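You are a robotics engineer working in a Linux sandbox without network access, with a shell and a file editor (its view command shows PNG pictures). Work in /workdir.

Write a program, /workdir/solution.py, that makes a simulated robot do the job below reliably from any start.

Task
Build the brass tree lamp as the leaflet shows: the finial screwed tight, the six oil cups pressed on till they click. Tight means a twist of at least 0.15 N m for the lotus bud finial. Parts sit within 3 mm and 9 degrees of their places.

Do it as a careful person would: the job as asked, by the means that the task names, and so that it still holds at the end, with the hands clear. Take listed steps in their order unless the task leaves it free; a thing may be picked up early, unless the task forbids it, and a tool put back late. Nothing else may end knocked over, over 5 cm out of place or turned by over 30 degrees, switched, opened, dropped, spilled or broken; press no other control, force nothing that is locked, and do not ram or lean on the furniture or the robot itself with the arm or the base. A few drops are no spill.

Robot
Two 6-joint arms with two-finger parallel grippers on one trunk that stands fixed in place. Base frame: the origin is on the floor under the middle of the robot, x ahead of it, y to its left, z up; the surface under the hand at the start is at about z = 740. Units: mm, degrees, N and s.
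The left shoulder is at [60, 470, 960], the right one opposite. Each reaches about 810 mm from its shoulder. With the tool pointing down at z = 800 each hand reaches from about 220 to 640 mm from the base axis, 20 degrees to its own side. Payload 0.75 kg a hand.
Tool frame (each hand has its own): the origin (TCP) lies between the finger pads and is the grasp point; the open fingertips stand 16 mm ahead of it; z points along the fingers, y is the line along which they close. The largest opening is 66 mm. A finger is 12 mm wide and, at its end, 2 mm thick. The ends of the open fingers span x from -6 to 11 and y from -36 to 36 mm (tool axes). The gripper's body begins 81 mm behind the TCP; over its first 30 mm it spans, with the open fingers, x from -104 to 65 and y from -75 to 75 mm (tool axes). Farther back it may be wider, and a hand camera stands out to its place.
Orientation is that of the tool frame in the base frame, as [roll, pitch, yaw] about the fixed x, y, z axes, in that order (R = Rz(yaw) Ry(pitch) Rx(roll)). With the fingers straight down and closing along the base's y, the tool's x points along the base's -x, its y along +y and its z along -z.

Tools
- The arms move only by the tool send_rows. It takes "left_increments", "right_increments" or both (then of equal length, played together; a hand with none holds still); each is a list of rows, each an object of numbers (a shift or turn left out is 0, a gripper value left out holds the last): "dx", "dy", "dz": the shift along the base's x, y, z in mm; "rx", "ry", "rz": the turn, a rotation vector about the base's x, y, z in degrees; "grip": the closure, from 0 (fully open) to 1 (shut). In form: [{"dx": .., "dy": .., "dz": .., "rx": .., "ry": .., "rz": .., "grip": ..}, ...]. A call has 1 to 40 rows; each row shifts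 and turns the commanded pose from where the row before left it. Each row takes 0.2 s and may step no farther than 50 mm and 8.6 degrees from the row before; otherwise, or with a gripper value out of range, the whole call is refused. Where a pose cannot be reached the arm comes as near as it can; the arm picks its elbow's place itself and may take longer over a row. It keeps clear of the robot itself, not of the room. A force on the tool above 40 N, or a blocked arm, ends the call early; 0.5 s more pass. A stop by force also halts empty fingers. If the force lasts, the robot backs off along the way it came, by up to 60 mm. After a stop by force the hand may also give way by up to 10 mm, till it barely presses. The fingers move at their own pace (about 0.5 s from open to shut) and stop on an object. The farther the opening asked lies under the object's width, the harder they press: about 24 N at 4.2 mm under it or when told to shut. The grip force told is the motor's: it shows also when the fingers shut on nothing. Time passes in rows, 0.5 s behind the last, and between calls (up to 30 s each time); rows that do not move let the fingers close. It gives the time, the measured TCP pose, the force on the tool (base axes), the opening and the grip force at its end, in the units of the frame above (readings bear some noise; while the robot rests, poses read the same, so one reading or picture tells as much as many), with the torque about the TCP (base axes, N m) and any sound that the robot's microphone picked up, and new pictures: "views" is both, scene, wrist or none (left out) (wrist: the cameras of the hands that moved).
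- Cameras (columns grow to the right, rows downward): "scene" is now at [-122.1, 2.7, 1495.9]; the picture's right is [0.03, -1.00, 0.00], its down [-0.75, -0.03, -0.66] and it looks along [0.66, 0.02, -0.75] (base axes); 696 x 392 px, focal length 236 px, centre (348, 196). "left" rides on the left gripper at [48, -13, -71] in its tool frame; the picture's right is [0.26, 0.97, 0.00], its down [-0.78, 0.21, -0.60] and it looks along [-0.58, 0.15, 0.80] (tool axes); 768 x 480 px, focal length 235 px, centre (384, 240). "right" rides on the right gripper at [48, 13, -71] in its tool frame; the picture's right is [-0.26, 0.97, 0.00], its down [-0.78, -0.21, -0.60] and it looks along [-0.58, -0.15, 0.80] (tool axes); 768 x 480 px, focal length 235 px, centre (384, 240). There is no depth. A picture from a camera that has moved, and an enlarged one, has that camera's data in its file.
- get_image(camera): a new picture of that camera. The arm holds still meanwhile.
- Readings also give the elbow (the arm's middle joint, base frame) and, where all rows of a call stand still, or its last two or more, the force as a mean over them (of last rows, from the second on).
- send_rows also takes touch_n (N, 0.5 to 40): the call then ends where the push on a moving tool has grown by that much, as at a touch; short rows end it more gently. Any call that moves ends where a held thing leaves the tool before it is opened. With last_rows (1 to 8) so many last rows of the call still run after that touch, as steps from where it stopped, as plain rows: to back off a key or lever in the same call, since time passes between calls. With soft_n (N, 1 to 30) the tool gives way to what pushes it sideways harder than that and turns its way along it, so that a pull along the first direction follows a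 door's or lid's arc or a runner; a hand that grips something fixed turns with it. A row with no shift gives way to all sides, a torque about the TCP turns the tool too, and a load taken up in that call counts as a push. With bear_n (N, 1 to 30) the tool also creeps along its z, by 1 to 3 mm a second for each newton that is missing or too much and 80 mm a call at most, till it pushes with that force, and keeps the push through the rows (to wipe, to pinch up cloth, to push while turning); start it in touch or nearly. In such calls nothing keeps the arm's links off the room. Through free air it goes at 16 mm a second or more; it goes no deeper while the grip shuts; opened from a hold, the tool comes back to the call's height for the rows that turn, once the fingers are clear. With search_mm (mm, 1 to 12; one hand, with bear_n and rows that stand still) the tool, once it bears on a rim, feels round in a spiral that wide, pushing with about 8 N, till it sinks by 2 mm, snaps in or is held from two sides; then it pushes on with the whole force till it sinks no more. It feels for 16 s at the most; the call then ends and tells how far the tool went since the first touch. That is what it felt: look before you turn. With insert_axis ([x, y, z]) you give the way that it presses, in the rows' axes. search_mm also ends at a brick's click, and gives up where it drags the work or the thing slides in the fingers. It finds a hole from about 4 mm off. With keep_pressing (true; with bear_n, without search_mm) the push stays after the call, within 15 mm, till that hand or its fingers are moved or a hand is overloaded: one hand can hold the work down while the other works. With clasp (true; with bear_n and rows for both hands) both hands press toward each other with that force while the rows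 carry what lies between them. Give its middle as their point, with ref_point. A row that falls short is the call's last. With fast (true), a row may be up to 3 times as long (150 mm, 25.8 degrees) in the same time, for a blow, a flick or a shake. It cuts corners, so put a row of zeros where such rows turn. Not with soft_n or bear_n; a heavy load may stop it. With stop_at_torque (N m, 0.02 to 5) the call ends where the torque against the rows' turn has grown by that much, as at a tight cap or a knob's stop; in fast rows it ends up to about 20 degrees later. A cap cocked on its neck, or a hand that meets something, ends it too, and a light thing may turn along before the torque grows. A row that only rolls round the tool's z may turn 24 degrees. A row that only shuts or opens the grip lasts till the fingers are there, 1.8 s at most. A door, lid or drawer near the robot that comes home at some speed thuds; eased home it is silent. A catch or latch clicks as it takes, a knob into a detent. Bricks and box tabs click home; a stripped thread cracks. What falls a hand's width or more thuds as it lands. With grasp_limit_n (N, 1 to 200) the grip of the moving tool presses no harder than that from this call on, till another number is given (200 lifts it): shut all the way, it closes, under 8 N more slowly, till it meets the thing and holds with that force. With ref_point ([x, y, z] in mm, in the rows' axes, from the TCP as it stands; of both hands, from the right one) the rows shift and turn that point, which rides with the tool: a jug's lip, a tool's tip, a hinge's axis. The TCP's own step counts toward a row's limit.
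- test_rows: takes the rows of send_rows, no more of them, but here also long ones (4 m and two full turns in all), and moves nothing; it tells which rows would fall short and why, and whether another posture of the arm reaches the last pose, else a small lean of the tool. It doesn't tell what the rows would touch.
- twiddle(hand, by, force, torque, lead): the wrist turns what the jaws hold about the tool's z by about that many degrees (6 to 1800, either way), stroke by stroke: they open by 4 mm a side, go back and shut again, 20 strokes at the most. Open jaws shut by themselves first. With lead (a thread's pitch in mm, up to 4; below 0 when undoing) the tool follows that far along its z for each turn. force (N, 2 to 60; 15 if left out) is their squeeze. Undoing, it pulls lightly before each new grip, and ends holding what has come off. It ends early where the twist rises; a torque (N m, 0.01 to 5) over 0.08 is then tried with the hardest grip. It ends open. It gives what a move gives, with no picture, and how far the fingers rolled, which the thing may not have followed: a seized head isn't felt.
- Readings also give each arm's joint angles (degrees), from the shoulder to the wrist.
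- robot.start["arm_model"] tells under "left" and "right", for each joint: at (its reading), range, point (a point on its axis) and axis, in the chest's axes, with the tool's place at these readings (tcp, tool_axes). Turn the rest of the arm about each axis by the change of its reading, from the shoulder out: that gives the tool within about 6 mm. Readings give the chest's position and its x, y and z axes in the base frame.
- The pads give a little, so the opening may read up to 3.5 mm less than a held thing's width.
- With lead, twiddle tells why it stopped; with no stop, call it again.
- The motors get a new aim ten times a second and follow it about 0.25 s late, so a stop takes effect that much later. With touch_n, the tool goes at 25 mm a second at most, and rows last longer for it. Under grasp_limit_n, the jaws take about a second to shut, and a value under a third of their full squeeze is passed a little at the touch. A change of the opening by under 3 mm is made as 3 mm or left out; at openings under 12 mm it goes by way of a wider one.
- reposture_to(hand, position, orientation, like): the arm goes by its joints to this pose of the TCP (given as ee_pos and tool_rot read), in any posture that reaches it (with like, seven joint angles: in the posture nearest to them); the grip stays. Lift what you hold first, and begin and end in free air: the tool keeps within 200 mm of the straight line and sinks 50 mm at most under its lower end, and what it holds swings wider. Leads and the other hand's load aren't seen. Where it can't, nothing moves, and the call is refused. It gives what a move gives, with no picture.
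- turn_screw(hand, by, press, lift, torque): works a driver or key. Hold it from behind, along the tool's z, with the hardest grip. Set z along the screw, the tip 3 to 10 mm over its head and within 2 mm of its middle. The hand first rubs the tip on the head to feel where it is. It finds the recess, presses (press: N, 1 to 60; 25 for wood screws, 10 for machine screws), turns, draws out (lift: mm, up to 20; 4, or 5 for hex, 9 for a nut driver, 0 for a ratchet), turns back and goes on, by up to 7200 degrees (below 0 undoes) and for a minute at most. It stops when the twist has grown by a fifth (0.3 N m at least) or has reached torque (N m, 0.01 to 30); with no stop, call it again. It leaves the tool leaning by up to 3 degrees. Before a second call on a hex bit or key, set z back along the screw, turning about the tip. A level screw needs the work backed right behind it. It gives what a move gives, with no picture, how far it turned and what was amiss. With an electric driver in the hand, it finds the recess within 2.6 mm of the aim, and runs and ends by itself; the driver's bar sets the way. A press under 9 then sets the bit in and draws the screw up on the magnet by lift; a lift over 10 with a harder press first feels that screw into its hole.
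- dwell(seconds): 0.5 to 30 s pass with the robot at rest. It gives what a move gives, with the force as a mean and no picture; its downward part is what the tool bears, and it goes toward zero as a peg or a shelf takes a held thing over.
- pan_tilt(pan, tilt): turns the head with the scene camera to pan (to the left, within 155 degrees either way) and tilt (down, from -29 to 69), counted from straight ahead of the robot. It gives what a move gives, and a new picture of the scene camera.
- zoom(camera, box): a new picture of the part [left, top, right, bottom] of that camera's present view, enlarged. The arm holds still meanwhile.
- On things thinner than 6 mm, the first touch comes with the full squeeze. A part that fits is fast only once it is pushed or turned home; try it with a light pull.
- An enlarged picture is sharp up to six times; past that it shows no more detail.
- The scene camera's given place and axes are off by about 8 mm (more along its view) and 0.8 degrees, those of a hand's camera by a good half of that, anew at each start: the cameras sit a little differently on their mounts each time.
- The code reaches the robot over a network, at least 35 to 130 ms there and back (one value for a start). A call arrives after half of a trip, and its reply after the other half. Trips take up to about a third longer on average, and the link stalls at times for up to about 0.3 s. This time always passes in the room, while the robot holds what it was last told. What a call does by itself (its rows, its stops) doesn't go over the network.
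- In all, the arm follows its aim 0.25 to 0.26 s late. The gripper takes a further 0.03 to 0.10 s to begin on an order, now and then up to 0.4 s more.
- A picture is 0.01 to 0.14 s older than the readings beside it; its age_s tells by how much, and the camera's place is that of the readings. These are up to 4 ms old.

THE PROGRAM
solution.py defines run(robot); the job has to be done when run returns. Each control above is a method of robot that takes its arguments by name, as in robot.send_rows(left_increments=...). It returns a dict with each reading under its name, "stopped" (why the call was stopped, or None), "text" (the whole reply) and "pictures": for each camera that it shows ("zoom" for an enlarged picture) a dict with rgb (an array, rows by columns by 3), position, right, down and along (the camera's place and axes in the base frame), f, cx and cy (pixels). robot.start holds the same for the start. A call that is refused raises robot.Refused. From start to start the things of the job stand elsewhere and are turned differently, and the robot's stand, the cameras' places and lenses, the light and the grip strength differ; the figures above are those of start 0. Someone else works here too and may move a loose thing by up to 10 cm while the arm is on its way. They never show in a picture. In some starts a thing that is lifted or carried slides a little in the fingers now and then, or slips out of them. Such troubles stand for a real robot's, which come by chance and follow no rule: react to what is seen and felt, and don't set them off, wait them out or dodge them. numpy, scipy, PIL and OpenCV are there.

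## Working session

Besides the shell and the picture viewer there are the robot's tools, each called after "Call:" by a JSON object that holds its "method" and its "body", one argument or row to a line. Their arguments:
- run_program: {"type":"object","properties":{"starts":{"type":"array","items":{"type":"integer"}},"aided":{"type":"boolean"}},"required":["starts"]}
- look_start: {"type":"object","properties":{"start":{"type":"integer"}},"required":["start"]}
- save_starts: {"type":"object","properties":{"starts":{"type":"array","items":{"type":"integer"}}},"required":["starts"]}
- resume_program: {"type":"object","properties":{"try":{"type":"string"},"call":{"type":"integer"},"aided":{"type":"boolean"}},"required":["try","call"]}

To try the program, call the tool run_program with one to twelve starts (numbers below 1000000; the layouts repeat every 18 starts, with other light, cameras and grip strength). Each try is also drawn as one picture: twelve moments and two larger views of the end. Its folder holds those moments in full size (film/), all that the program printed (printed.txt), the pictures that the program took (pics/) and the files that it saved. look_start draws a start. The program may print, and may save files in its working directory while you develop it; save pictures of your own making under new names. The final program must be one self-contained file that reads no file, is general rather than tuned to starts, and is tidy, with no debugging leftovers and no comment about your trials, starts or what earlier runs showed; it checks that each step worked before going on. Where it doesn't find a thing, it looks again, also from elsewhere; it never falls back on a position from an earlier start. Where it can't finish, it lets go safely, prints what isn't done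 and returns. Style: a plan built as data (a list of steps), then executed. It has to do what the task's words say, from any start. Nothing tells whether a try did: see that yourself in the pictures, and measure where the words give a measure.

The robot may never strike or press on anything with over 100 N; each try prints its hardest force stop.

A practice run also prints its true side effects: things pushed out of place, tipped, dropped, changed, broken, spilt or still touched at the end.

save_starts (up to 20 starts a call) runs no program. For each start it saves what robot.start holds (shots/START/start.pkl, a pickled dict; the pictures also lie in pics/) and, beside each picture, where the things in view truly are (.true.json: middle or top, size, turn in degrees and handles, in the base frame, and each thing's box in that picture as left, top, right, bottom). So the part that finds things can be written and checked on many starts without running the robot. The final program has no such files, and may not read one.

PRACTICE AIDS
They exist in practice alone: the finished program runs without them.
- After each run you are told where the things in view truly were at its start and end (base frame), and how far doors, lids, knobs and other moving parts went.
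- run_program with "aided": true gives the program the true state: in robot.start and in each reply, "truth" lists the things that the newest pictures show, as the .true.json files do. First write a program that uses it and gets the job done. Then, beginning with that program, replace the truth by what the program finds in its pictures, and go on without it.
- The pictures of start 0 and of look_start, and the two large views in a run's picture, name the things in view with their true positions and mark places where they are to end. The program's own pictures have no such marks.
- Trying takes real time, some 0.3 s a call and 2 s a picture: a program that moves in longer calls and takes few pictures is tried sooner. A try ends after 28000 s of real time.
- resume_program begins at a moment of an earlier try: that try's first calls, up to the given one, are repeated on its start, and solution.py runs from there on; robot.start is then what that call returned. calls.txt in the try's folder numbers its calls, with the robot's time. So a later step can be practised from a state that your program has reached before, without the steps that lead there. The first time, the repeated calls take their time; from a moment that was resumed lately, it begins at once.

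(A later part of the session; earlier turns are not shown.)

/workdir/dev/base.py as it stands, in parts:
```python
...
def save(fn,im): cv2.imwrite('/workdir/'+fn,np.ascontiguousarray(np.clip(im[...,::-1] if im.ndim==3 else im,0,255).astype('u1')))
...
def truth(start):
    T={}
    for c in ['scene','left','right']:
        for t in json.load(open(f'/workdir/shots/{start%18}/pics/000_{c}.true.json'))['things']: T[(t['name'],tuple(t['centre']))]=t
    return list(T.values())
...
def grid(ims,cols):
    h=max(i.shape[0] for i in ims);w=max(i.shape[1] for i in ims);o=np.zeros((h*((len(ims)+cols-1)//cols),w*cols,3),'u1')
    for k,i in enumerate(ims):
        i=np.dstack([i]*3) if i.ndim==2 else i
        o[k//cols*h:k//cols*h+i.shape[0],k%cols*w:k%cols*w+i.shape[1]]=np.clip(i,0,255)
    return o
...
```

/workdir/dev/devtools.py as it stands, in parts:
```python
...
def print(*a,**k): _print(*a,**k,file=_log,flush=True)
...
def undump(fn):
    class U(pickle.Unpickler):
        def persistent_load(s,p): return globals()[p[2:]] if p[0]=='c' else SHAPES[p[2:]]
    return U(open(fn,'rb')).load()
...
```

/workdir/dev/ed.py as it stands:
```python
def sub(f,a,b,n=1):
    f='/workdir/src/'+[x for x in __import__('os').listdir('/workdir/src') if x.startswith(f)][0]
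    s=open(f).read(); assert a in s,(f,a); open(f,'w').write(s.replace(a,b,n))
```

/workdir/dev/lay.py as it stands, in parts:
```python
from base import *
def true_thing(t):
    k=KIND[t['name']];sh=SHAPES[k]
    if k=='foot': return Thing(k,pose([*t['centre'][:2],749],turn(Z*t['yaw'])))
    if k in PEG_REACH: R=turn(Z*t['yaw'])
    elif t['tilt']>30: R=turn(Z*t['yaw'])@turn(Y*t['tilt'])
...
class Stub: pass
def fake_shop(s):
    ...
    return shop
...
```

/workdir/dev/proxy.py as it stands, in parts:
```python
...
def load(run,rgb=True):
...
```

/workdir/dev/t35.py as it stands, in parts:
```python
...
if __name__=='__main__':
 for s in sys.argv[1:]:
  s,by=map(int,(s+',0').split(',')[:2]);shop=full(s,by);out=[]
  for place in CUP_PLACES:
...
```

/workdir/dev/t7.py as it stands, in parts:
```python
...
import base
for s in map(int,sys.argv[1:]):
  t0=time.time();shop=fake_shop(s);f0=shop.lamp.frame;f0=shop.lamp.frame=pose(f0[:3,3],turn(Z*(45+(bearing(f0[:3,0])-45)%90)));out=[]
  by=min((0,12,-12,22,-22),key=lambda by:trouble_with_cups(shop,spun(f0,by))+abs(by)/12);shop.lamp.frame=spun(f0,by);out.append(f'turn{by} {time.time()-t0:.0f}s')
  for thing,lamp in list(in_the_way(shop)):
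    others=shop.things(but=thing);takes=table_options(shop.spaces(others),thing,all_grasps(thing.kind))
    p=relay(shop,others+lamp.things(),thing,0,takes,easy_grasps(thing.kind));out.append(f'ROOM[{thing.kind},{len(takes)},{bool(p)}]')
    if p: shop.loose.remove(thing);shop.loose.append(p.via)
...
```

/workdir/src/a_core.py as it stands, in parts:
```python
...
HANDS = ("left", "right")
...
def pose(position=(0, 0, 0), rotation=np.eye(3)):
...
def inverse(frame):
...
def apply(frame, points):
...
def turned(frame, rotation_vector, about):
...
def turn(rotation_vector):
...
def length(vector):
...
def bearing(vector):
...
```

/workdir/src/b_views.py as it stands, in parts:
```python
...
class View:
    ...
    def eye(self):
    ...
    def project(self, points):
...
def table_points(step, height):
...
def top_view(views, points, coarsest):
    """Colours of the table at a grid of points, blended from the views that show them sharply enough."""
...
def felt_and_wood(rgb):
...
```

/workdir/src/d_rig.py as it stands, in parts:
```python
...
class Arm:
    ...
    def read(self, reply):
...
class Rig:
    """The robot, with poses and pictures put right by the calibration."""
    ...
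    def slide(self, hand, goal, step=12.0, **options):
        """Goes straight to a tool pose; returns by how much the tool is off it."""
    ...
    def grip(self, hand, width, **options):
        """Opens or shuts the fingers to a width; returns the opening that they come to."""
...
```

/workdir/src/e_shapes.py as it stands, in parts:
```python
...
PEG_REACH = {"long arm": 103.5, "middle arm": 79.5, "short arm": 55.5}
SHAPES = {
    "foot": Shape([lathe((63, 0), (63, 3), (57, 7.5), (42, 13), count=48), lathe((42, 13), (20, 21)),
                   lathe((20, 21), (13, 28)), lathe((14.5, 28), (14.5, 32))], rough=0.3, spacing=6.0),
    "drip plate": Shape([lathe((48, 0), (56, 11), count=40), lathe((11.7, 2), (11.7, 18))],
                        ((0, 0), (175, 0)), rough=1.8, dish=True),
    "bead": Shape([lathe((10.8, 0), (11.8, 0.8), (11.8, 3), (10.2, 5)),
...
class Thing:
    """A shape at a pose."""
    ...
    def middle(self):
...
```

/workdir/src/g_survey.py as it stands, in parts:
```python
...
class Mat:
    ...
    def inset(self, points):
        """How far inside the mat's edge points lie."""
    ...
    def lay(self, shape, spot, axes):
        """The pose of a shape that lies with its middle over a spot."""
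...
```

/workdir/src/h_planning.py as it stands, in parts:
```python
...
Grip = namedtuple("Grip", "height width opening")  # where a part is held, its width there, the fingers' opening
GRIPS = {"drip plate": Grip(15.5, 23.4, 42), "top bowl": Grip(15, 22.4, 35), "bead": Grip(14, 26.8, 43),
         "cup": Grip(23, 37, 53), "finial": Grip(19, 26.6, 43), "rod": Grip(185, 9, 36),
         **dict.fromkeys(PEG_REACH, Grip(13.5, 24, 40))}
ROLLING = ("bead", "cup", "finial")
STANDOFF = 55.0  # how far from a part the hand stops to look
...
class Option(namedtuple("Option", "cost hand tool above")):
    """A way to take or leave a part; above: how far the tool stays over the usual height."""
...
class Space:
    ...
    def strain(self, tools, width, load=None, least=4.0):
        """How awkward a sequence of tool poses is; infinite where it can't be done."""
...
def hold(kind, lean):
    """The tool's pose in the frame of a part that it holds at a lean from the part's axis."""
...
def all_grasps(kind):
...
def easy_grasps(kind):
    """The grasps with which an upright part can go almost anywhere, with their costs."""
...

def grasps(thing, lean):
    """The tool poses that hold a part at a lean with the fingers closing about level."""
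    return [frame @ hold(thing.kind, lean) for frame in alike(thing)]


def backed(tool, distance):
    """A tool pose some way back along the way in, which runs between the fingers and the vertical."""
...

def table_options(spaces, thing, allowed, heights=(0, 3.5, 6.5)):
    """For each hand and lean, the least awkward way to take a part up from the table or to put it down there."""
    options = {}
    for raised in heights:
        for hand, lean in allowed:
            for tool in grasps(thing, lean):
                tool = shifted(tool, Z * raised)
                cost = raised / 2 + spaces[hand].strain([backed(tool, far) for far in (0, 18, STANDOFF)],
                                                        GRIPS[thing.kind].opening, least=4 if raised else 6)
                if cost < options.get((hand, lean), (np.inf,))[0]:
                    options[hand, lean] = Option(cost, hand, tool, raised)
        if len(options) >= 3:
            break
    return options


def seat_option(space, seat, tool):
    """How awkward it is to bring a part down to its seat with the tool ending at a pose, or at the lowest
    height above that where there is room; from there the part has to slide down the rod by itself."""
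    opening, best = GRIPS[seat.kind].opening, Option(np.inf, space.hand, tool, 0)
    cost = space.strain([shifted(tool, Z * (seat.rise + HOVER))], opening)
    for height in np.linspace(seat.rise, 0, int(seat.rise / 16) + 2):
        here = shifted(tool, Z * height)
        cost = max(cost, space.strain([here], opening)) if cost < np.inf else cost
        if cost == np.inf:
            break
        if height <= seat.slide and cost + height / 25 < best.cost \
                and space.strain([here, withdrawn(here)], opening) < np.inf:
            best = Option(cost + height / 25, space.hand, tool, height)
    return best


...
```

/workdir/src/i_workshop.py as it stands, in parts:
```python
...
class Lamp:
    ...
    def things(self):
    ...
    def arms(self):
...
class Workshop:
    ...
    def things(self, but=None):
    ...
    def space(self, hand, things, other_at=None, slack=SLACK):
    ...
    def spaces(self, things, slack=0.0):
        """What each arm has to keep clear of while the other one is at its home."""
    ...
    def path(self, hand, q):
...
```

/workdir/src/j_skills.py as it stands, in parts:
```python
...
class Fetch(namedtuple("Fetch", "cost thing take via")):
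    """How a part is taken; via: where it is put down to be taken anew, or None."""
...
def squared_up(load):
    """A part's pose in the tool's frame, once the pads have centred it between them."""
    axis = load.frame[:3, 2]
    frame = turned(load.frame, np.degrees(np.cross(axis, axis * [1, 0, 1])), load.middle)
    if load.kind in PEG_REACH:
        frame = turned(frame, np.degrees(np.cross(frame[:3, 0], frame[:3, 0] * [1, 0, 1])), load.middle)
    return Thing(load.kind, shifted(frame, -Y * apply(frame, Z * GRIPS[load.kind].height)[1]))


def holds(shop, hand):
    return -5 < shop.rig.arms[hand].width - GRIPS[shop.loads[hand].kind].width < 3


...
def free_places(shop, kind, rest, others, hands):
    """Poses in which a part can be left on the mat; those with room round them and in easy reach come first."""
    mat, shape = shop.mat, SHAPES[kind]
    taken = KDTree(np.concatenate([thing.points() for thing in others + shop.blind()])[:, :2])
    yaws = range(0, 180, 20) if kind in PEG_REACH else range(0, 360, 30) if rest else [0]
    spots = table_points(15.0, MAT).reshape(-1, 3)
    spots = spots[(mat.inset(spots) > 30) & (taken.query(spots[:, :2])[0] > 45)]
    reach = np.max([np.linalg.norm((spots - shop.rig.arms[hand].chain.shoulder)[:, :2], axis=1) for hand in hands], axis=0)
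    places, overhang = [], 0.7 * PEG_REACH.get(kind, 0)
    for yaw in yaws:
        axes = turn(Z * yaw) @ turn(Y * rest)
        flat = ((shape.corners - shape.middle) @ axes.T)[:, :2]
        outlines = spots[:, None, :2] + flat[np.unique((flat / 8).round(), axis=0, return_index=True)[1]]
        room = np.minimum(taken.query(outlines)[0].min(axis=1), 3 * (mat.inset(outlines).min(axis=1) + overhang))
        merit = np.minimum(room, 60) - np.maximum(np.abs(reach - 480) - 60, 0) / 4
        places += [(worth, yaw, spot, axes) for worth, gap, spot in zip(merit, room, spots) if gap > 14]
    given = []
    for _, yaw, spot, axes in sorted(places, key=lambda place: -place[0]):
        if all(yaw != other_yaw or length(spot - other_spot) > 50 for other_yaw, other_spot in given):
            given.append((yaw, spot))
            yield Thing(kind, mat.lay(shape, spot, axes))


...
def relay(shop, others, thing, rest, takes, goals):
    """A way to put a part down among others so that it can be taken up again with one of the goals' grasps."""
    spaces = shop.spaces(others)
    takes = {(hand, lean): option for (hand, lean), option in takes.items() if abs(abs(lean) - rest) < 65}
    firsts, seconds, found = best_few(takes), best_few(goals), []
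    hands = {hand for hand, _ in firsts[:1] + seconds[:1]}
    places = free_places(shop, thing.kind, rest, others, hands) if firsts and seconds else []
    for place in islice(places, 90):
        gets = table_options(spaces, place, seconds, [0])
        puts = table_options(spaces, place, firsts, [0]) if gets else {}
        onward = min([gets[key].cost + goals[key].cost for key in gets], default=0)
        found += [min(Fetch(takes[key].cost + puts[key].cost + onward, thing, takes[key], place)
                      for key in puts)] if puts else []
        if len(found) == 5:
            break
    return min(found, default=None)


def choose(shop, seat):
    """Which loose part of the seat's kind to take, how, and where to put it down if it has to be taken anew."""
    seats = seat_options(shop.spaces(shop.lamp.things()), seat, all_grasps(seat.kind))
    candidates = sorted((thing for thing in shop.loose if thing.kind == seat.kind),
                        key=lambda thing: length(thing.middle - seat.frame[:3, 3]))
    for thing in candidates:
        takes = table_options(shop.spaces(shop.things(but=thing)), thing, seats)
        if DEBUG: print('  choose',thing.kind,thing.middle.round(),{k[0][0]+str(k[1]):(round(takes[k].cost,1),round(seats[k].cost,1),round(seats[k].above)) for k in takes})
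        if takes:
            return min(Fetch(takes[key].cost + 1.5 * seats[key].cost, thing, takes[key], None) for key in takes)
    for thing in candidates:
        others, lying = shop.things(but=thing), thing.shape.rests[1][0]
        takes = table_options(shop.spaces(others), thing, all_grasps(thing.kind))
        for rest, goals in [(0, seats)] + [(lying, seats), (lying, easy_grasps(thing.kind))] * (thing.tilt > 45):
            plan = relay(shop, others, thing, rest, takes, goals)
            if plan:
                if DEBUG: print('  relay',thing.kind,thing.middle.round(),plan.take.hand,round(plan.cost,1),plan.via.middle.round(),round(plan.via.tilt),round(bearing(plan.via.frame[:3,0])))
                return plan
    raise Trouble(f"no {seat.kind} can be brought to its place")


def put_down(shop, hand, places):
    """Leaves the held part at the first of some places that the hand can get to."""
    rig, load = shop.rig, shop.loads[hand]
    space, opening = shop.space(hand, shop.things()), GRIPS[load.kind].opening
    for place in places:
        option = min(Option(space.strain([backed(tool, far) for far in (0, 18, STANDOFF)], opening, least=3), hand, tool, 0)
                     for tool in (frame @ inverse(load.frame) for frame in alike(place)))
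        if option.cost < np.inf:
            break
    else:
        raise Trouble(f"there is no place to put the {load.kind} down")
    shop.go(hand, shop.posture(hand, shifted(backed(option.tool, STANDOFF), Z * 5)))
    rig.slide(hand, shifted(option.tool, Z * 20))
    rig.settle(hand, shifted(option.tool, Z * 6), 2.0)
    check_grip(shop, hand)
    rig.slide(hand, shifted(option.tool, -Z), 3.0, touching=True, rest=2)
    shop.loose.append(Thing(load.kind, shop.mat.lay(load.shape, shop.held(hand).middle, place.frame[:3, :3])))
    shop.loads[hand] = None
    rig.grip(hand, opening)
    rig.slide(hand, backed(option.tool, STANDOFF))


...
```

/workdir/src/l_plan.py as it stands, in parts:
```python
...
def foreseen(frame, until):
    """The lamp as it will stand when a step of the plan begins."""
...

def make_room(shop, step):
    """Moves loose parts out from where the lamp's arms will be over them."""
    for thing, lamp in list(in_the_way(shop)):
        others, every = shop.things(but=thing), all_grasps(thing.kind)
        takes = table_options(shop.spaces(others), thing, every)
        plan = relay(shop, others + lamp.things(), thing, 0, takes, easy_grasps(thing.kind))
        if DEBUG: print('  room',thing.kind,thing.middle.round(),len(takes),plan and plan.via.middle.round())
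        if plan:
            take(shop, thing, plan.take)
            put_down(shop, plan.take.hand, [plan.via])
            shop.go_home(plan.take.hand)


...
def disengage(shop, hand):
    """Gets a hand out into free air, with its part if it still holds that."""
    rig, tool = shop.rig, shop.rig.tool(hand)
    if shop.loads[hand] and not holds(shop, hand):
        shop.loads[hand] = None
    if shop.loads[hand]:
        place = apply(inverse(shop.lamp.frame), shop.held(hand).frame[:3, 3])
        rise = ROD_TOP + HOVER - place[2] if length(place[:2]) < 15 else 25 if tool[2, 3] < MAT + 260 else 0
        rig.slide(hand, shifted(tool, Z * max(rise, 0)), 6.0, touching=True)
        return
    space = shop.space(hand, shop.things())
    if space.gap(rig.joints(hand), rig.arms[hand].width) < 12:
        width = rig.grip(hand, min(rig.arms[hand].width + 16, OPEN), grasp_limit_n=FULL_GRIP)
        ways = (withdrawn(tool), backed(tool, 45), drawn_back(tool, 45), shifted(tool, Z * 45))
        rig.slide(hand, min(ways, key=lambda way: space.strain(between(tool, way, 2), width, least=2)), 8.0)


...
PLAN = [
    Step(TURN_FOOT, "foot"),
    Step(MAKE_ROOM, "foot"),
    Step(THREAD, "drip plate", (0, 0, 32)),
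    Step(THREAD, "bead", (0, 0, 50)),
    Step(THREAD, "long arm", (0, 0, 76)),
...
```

```bash
cd /workdir/dev && cat > t36.py <<'E'
from lay import *
ims=[]
for s in (2,10,16,17):
  shop=fake_shop(s);im=np.zeros((330,660,3),'u1')+40;k=.55
  P=lambda p:np.column_stack([330-p[:,1]*k,330-(p[:,0]-200)*k]).astype('i4')
  cv2.fillConvexPoly(im,cv2.convexHull(P(shop.mat.piece)),(20,90,40))
  for t in shop.things():
    for pc in t.shape.pieces: cv2.fillConvexPoly(im,cv2.convexHull(P(apply(t.frame,pc))),(220,180,40) if t.kind!='cup' else (255,120,120))
  v=shop.rig.lenses['scene'];c=v.project(np.array([480,0,749.])).astype(int);ims+=[im,cv2.resize(v.rgb[c[1]-50:c[1]+50,c[0]-150:c[0]+150],(660,220))]
  print(s,[(t['centre'],t['tilt'],t['yaw']) for t in truth(s) if 'cup' in t['name']],shop.mat.centre,shop.mat.half)
save('m.png',grid(ims,2))
E
python3 t36.py
```

```text
2 [([315.0, -352.0, 762.0], 0, 2.0), ([466.0, -300.0, 762.0], 0, -80.0), ([635.0, -368.0, 755.0], 68, -76.0), ([399.0, -265.0, 762.0], 0, -93.0), ([302.0, -100.0, 762.0], 0, -4.0)] [473.92  32.16] [161.45 395.76]
10 [([470.0, -165.0, 762.0], 0, -90.0), ([404.0, -397.0, 762.0], 0, 142.0), ([480.0, -400.0, 762.0], 0, -179.0), ([365.0, -310.0, 762.0], 0, -13.0), ([434.0, -232.0, 762.0], 0, -18.0)] [514.36 -33.43] [392.11 161.1 ]
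16 [([521.0, -212.0, 762.0], 0, 174.0), ([674.0, -282.0, 754.0], 0, 176.0), ([416.0, -328.0, 762.0], 0, -119.0), ([484.0, -152.0, 762.0], 0, -31.0), ([544.0, -266.0, 762.0], 0, -178.0)] [486.46  38.45] [385.06 153.7 ]
17 [([421.0, -1.0, 762.0], 0, -139.0), ([368.0, -239.0, 762.0], 0, 37.0), ([377.0, -108.0, 762.0], 0, 4.0), ([436.0, -144.0, 762.0], 0, -156.0), ([463.0, -383.0, 762.0], 0, -14.0)] [499.97 -32.51] [164.42 392.67]
```

View /workdir/m.png

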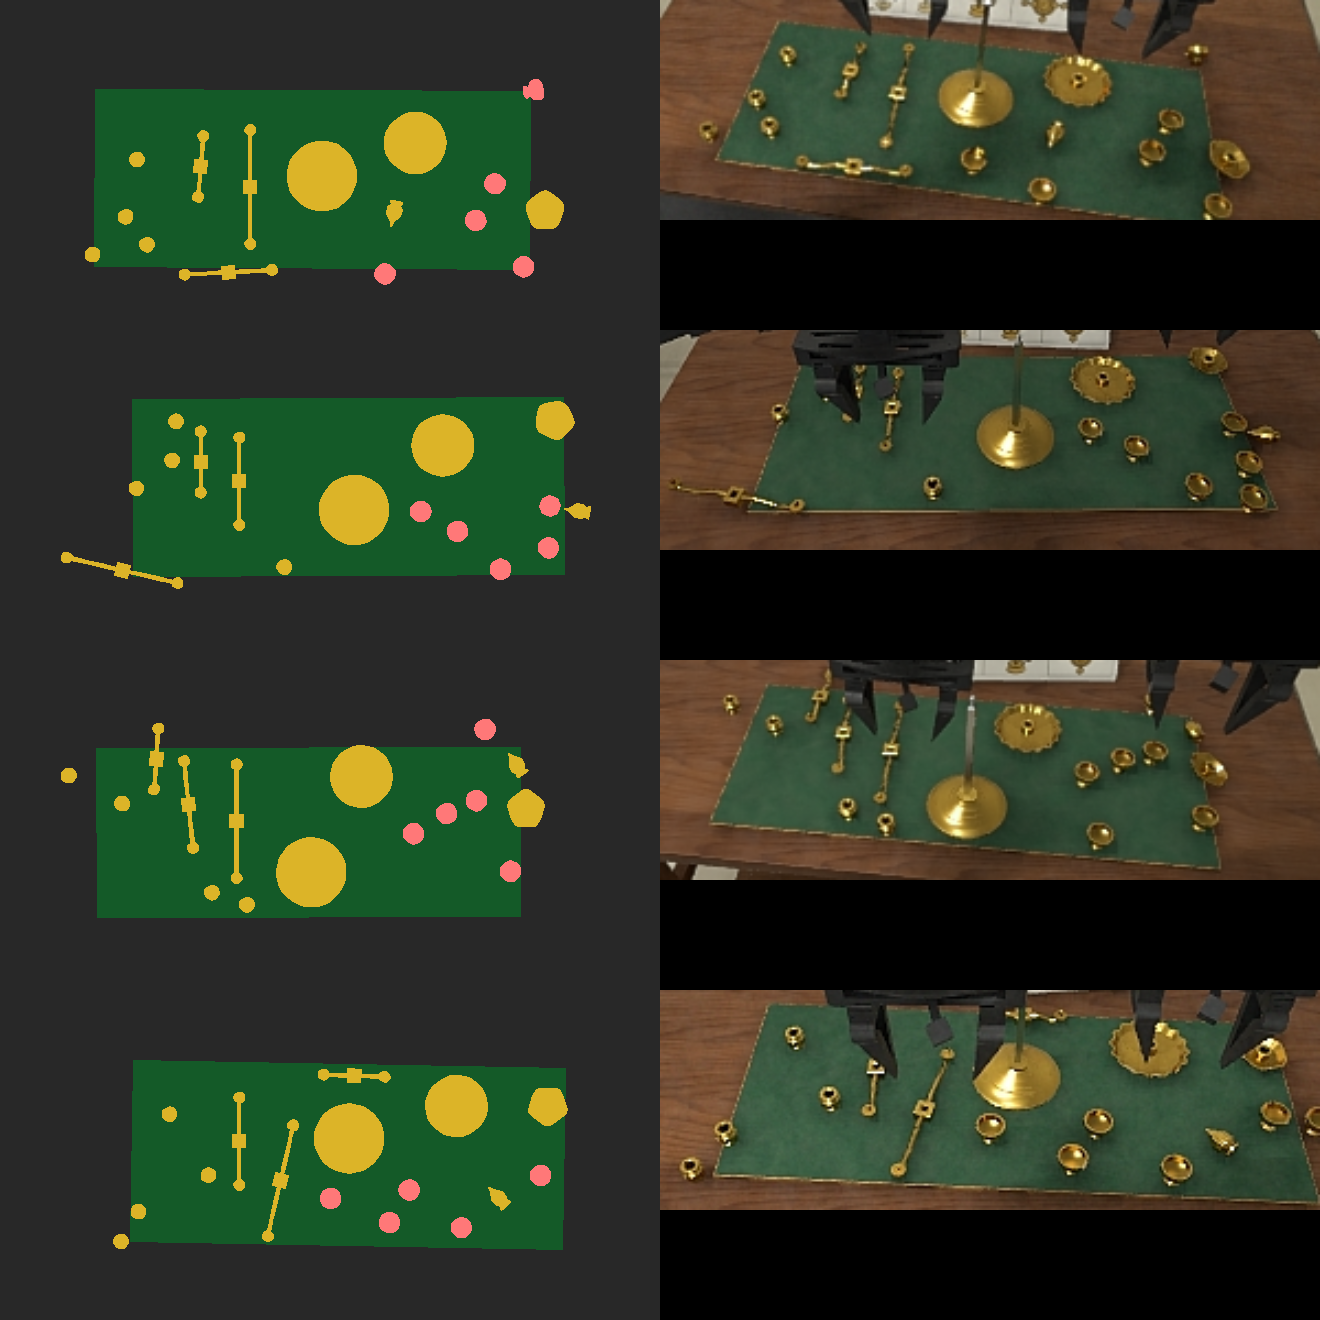

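```bash
cd /workdir/dev && cat > t37.py <<'E'
from lay import *
s=int(sys.argv[1]);shop=fake_shop(s);f0=shop.lamp.frame;f0=pose(f0[:3,3],turn(Z*(45+(bearing(f0[:3,0])-45)%90)))
shop.lamp=foreseen(f0,PLAN[int(sys.argv[2])]);shop.loose=[];sp=shop.spaces(shop.things());print(f0[:2,3])
for x in range(640,239,-40):
  row=''
  for y in range(240,-241,-40):
    t=Thing('cup',shop.mat.lay(SHAPES['cup'],np.array([x,y]),np.eye(3)))
    o=table_options(sp,t,[(h,l) for h in HANDS for l in(-30,0,20,40,60)],[0])
    row+=' '+''.join(str(sum(k[0]==h for k in o) or '.') for h in HANDS)+('m' if shop.mat.inset(t.middle)>25 else 't' if shop.mat.inset(t.middle)<-30 else ' ')
  print(x,row,flush=True)
E
export OMP_NUM_THREADS=1 OPENBLAS_NUM_THREADS=1;(python3 t37.py 10 21 > /tmp/a.txt 2>&1 &  python3 t37.py 16 15 > /tmp/b.txt 2>&1; wait); cat /tmp/a.txt /tmp/b.txt
```

```text
[473. -44.]
640  4.m 4.m 3.m 3.m ..m ..m ..m ..m ..m .2m .3m .4m .4m
600  5.m 4.m 4.m 4.m 3.m ..m ..m ..m .1m .3m .4m .4m .5m
560  5.m 5.m 4.m 4.m 3.m ..m ..m ..m ..m .2m .4m .5m .5m
520  5.m 5.m 5.m 5.m 4.m 2.m ..m ..m ..m .3m .5m .5m .5m
480  5.m 5.m 5.m 5.m 5.m 3.m ..m ..m ..m .3m .4m .5m .5m
440  5.m 5.m 5.m 5.m 5.m 3.m ..m ..m ..m .1m .4m .5m .5m
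400  5.m 5.m 5.m 51m 52m 31m 11m 12m .3m 13m .4m .5m .5m
360  5.  5.  52  53  53  54  33  45  23  35  25  .5  .5 
320  5.t 5.t 52t 53t 53t 53t 55t 45t 35t 35t 25t .5t .5t
280  5.t 5.t 52t 54t 54t 55t 55t 55t 45t 45t 25t .5t .5t
240  5.t 5.t 5.t 5.t 52t 54t 55t 55t 35t .5t .5t .5t .5t
[414.  34.]
640  3.  3.  3.  2.  1.  ..  ..  ..  .2  .3  .3  .4  .4 
600  5.m 4.m 4.m 4.m 3.m 1.m ..m .2m .3m .4m .4m .4m .5m
560  5.m 5.m 4.m 4.m 4.m 3.m .1m .3m .4m .4m .4m .5m .5m
520  5.m 5.m 5.m 5.m 2.m 1.m .2m .4m .4m .5m .5m .5m .5m
480  5.m 5.m 5.m 3.m ..m ..m ..m .3m .5m .5m .5m .5m .5m
440  5.m 5.m 4.m 2.m ..m ..m ..m ..m .5m .5m .5m .5m .5m
400  5.m 5.m 5.m 1.m ..m ..m ..m .1m 14m .5m .5m .5m .5m
360  5.m 5.m 5.m 3.m 2.m ..m 12m 22m 35m 25m 15m .5m .5m
320  5.  5.  5.  5.  3.  ..  .1  13  25  .5  15  .5  .5 
280  5.t 5.t 5.t 51t 4.t 22t 15t 25t 15t 25t 15t .5t .5t
240  5.t 5.t 5.t 5.t 31t 22t 24t 24t 15t .5t .5t .5t .5t
```

```bash
cd /workdir/dev && cat > t38.py <<'E'
from lay import *
import base
base.TABLE_AREA=np.array([[100.,-900],[900,900]]);ims=[]
for s in range(18):
  r=Stub();r.start=pickle.load(open(f'/workdir/shots/{s}/start.pkl','rb'));v=Rig(r).lenses['scene'];c=top_view([v],table_points(4.,740),20)
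  w=felt_and_wood(c)[1];x=[100+4*int(w[:,j].argmax()) for j in(150,225,300)];print(s,x,end=' | ');ims.append(cv2.resize(c[::-1,::-1],(330,147)))
save('m.png',grid(ims,4))
E
python3 t38.py
```

```text
0 [228, 224, 224] | 1 [248, 272, 224] | 2 [240, 244, 244] | 3 [216, 216, 216] | 4 [212, 216, 216] | 5 [260, 260, 212] | 6 [228, 236, 236] | 7 [224, 220, 220] | 8 [216, 220, 224] | 9 [224, 220, 216] | 10 [228, 228, 228] | 11 [224, 220, 216] | 12 [220, 220, 224] | 13 [220, 216, 216] | 14 [232, 232, 232] | 15 [268, 240, 220] | 16 [216, 260, 220] | 17 [208, 212, 216] | 
```

View /workdir/m.png

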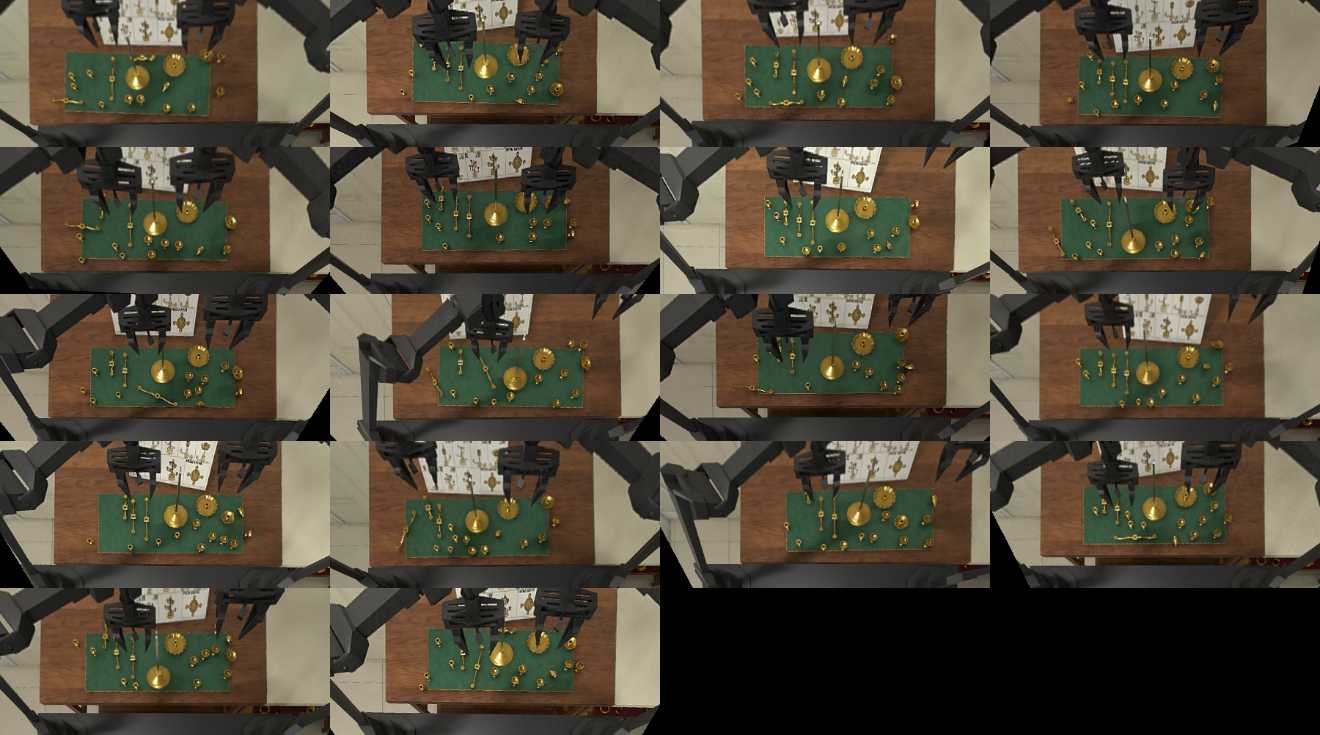

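```bash
cd /workdir && python3 - <<'E'
import sys,re;sys.path.insert(0,'dev')
from ed import sub
sub('h','Grip(13.5, 24, 40)','Grip(13.5, 24, 42)')
sub('h','''def grasps(thing, lean):
    """The tool poses that hold a part at a lean with the fingers closing about level."""
    return [frame @ hold(thing.kind, lean) for frame in alike(thing)]
''','''def grasps(thing, lean, swivels):
    """The tool poses that hold a part at a lean with the fingers closing about level, swivelled about the vertical."""
    return [turned(frame @ hold(thing.kind, lean), Z * swivel, apply(frame, Z * GRIPS[thing.kind].height))
            for frame in alike(thing) for swivel in swivels]
''')
sub('h','''heights=(0, 3.5, 6.5)):
    """For each hand and lean, the least awkward way to take a part up from the table or to put it down there."""''','''heights=(0, 3.5, 6.5), swivels=(0,)):
    """For each hand and lean, the least awkward way to take a part up from the table."""''')
sub('h','grasps(thing, lean):\n                tool','grasps(thing, lean, swivels):\n                tool')
sub('h','''def seat_option(''','''def any_options(spaces, thing):
    """Ways to take a part up at all: if need be askew, so that the pads turn it, or by the corners of its hub."""
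    for swivel in (0, 15, 25) + (45,) * (thing.kind in PEG_REACH):
        options = table_options(spaces, thing, all_grasps(thing.kind), swivels={swivel, -swivel})
        if options:
            break
    return options


def leave_option(space, load, place):
    """The least awkward way to put a load (a thing in the tool's frame) down at a place."""
    return min(Option(space.strain([backed(tool, far) for far in (0, 18, STANDOFF)], GRIPS[load.kind].opening),
                      space.hand, tool, 0) for tool in (frame @ inverse(load.frame) for frame in alike(place)))


def seat_option(''')
sub('j','''    if load.kind in PEG_REACH:
        frame''','''    if load.kind in PEG_REACH and abs(frame[1, 0]) < 0.55:
        frame''')
sub('j','''    return -5 < shop.rig.arms[hand].width - GRIPS[shop.loads[hand].kind].width < 3
''','''    load = shop.loads[hand]
    by_corners = load.kind in PEG_REACH and abs(load.frame[1, 0]) > 0.55
    return -5 < shop.rig.arms[hand].width - GRIPS[load.kind].width < (12 if by_corners else 3)
''')
sub('j','''(mat.inset(spots) > 30) & (taken.query(spots[:, :2])[0] > 45)]''','''(mat.inset(spots) > 20) & (taken.query(spots[:, :2])[0] > 35)]''')
sub('j','overhang = [], 0.7 * PEG_REACH.get(kind, 0)','overhang = [], 0.7 * PEG_REACH.get(kind, 10)')
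sub('j','length(spot - other_spot) > 50','length(spot - other_spot) > (50 if len(yaws) > 1 else 25)')
sub('j','''    for place in islice(places, 90):
        gets = table_options(spaces, place, seconds, [0])
        puts = table_options(spaces, place, firsts, [0]) if gets else {}
        onward = min([gets[key].cost + goals[key].cost for key in gets], default=0)
        found += [min(Fetch(takes[key].cost + puts[key].cost + onward, thing, takes[key], place)
                      for key in puts)] if puts else []
        if len(found) == 5:
            break
''','''    loads = {key: squared_up(Thing(thing.kind, inverse(takes[key].tool) @ thing.frame)) for key in firsts}
    for place in islice(places, 250):
        gets = table_options(spaces, place, seconds, [0])
        if gets:
            onward = min(gets[key].cost + goals[key].cost for key in gets)
            best = min(Fetch(takes[key].cost + leave_option(spaces[key[0]], loads[key], place).cost + onward,
                             thing, takes[key], place) for key in firsts)
            found += [best] * int(best.cost < np.inf)
        if len(found) == 5:
            break
''')
sub('j','table_options(shop.spaces(others), thing, all_grasps(thing.kind))','any_options(shop.spaces(others), thing)')
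sub('j','''    space, opening = shop.space(hand, shop.things()), GRIPS[load.kind].opening
    for place in places:
        option = min(Option(space.strain([backed(tool, far) for far in (0, 18, STANDOFF)], opening, least=3), hand, tool, 0)
                     for tool in (frame @ inverse(load.frame) for frame in alike(place)))
''','''    space = shop.space(hand, shop.things())
    for place in places:
        option = leave_option(space, load, place)
''')
sub('j','    rig.grip(hand, opening)\n    rig.slide(hand, backed(option.tool, STANDOFF))','    rig.grip(hand, GRIPS[load.kind].opening)\n    rig.slide(hand, backed(option.tool, STANDOFF))')
sub('l','''        others, every = shop.things(but=thing), all_grasps(thing.kind)
        takes = table_options(shop.spaces(others), thing, every)
        plan = relay(shop, others + lamp.things(), thing, 0, takes, easy_grasps(thing.kind))
''','''        plan = way_out(shop, thing, lamp)
''')
sub('l',"thing.middle.round(),len(takes),","thing.middle.round(),")
sub('l','''def make_room(''','''def way_out(shop, thing, lamp):
    others = shop.things(but=thing)
    return relay(shop, others + lamp.things(), thing, thing.shape.rests[1][0] if thing.tilt > 45 else 0,
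                 any_options(shop.spaces(others), thing), easy_grasps(thing.kind))


def make_room(''')
E
cd dev; python3 - <<'E'
s=open('t7.py').read()
s=s.replace("""others=shop.things(but=thing);takes=table_options(shop.spaces(others),thing,all_grasps(thing.kind))
    p=relay(shop,others+lamp.things(),thing,0,takes,easy_grasps(thing.kind));out.append(f'ROOM[{thing.kind},{len(takes)},{bool(p)}]')""","""p=way_out(shop,thing,lamp);out.append(f'ROOM[{thing.kind},{p and round(p.cost,1)}]')""")
s=s.replace("for s in map(int,sys.argv[1:]):\n  t0=time.time();shop=fake_shop(s);","for s in sys.argv[1:]:\n  t0=time.time();shop=undump(s,0) if '_' in s else fake_shop(int(s));")
s=s.replace("print(s,","print(s,len(shop.loose),")
open('t7.py','w').write(s)
E
export OMP_NUM_THREADS=1 OPENBLAS_NUM_THREADS=1; (python3 t7.py 019_start2 10 0 > /tmp/a.txt 2>&1 &  python3 t7.py 17 019_start16 4 > /tmp/b.txt 2>&1; wait); cat /tmp/a.txt /tmp/b.txt
```

```text
019_start2 0 51s turn-12 7s dr:r60 be:l60 lo:l45 be:l40 mi:l30 be:l40 sh:l60 be:l40 to:r35 fi:r60 cu:r60 cu:l30 cu:r20 cu:r20 cu:r80>l40 cu:r40
10 0 64s turn0 8s dr:r60 be:l60 lo:l40(7)>r40 be:l40 mi:l40 be:l40 sh:l40(8)>r40 be:l60 to:r20 fi:r80 cu:r40 cu:r40>l60 cu:r10 cu:r40 cu:r30>l30
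0 0 56s turn0 7s ROOM[short arm,7.9] dr:r60 be:l60 lo:l45 be:l40 mi:l40 be:l40 sh:l0 be:l0 to:r20(7)>l0 fi:l70 cu:l40 cu:l0 cu:r50 cu:r40 cu:r0>l20
17 1 36s turn-22 6s ROOM[short arm,None] dr:r60 be:l60 lo:l0(7)>r45 be:l60 mi:l50 be:l60 sh:FAIL be:l60 to:r35 fi:r80 cu:r60 cu:l60 cu:r20 cu:r40 cu:r30>l30
019_start16 0 82s turn0 9s dr:r60 be:l40(7) lo:l45 be:l40 mi:l30 be:l20 sh:l10 be:l10 to:r20 fi:r100 cu:r50 cu:l60 cu:r20 cu:r20 cu:r40>l50 cu:r20
4 0 46s turn12 7s dr:r60 be:l60 lo:l45 be:l40 mi:l40 be:l40 sh:l20 be:l40 to:r35 fi:r80 cu:l60 cu:l30 cu:r30 cu:r40 cu:r100>l40
```

```bash
cd /workdir && wc -l src/*.py && cat dev/resume.txt && cat dev/exp7.py && cat build.py
```

```text
   160 src/a_core.py
   117 src/b_views.py
   137 src/c_calibration.py
   210 src/d_rig.py
   158 src/e_shapes.py
   243 src/f_fitting.py
   167 src/g_survey.py
   222 src/h_planning.py
   266 src/i_workshop.py
   178 src/j_skills.py
   297 src/k_assembly.py
   177 src/l_plan.py
  2332 total
029_start5 11 13
def run(robot):
    rs=open('/workdir/dev/resume.txt').read().split()
    if rs:
        shop=undump(f'/workdir/runs/{rs[0]}/shop{rs[1]}.pkl');shop.rig.robot=Proxy(robot);first=int(rs[-1]);shop.rig.robot._n=shop.n;shop.mishap=False;shop.check_lamp()
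    else:
        shop=Workshop(Proxy(robot));shop.set_up();first=0
        pickle.dump((shop.rig.calibration.joints,shop.rig.calibration.mounts),open('cal.pkl','wb'))
    for i,step in list(enumerate(PLAN))[first:]:
        shop.n=shop.rig.robot._n;dump(shop,f'shop{i}');print('STEP',i,step,'call',shop.rig.robot._n,'cpu',round(time.process_time()))
        if not carry_out(shop,step): print('GAVE UP');recover(shop);return
    shop.n=shop.rig.robot._n;dump(shop,f'shop{i+1}');print('END call',shop.rig.robot._n,'cpu',round(time.process_time()))
import sys,glob,re
src=''.join(open(f).read() for f in sorted(glob.glob('/workdir/src/*.py')))
if len(sys.argv)>1:
    src+='\n'+open('/workdir/dev/devtools.py').read()+'\n'+open('/workdir/dev/'+sys.argv[1]+'.py').read()
else:
    src=''.join(l for l in src.splitlines(True) if 'DEBUG' not in l)
open('/workdir/solution.py','w').write(src)
```

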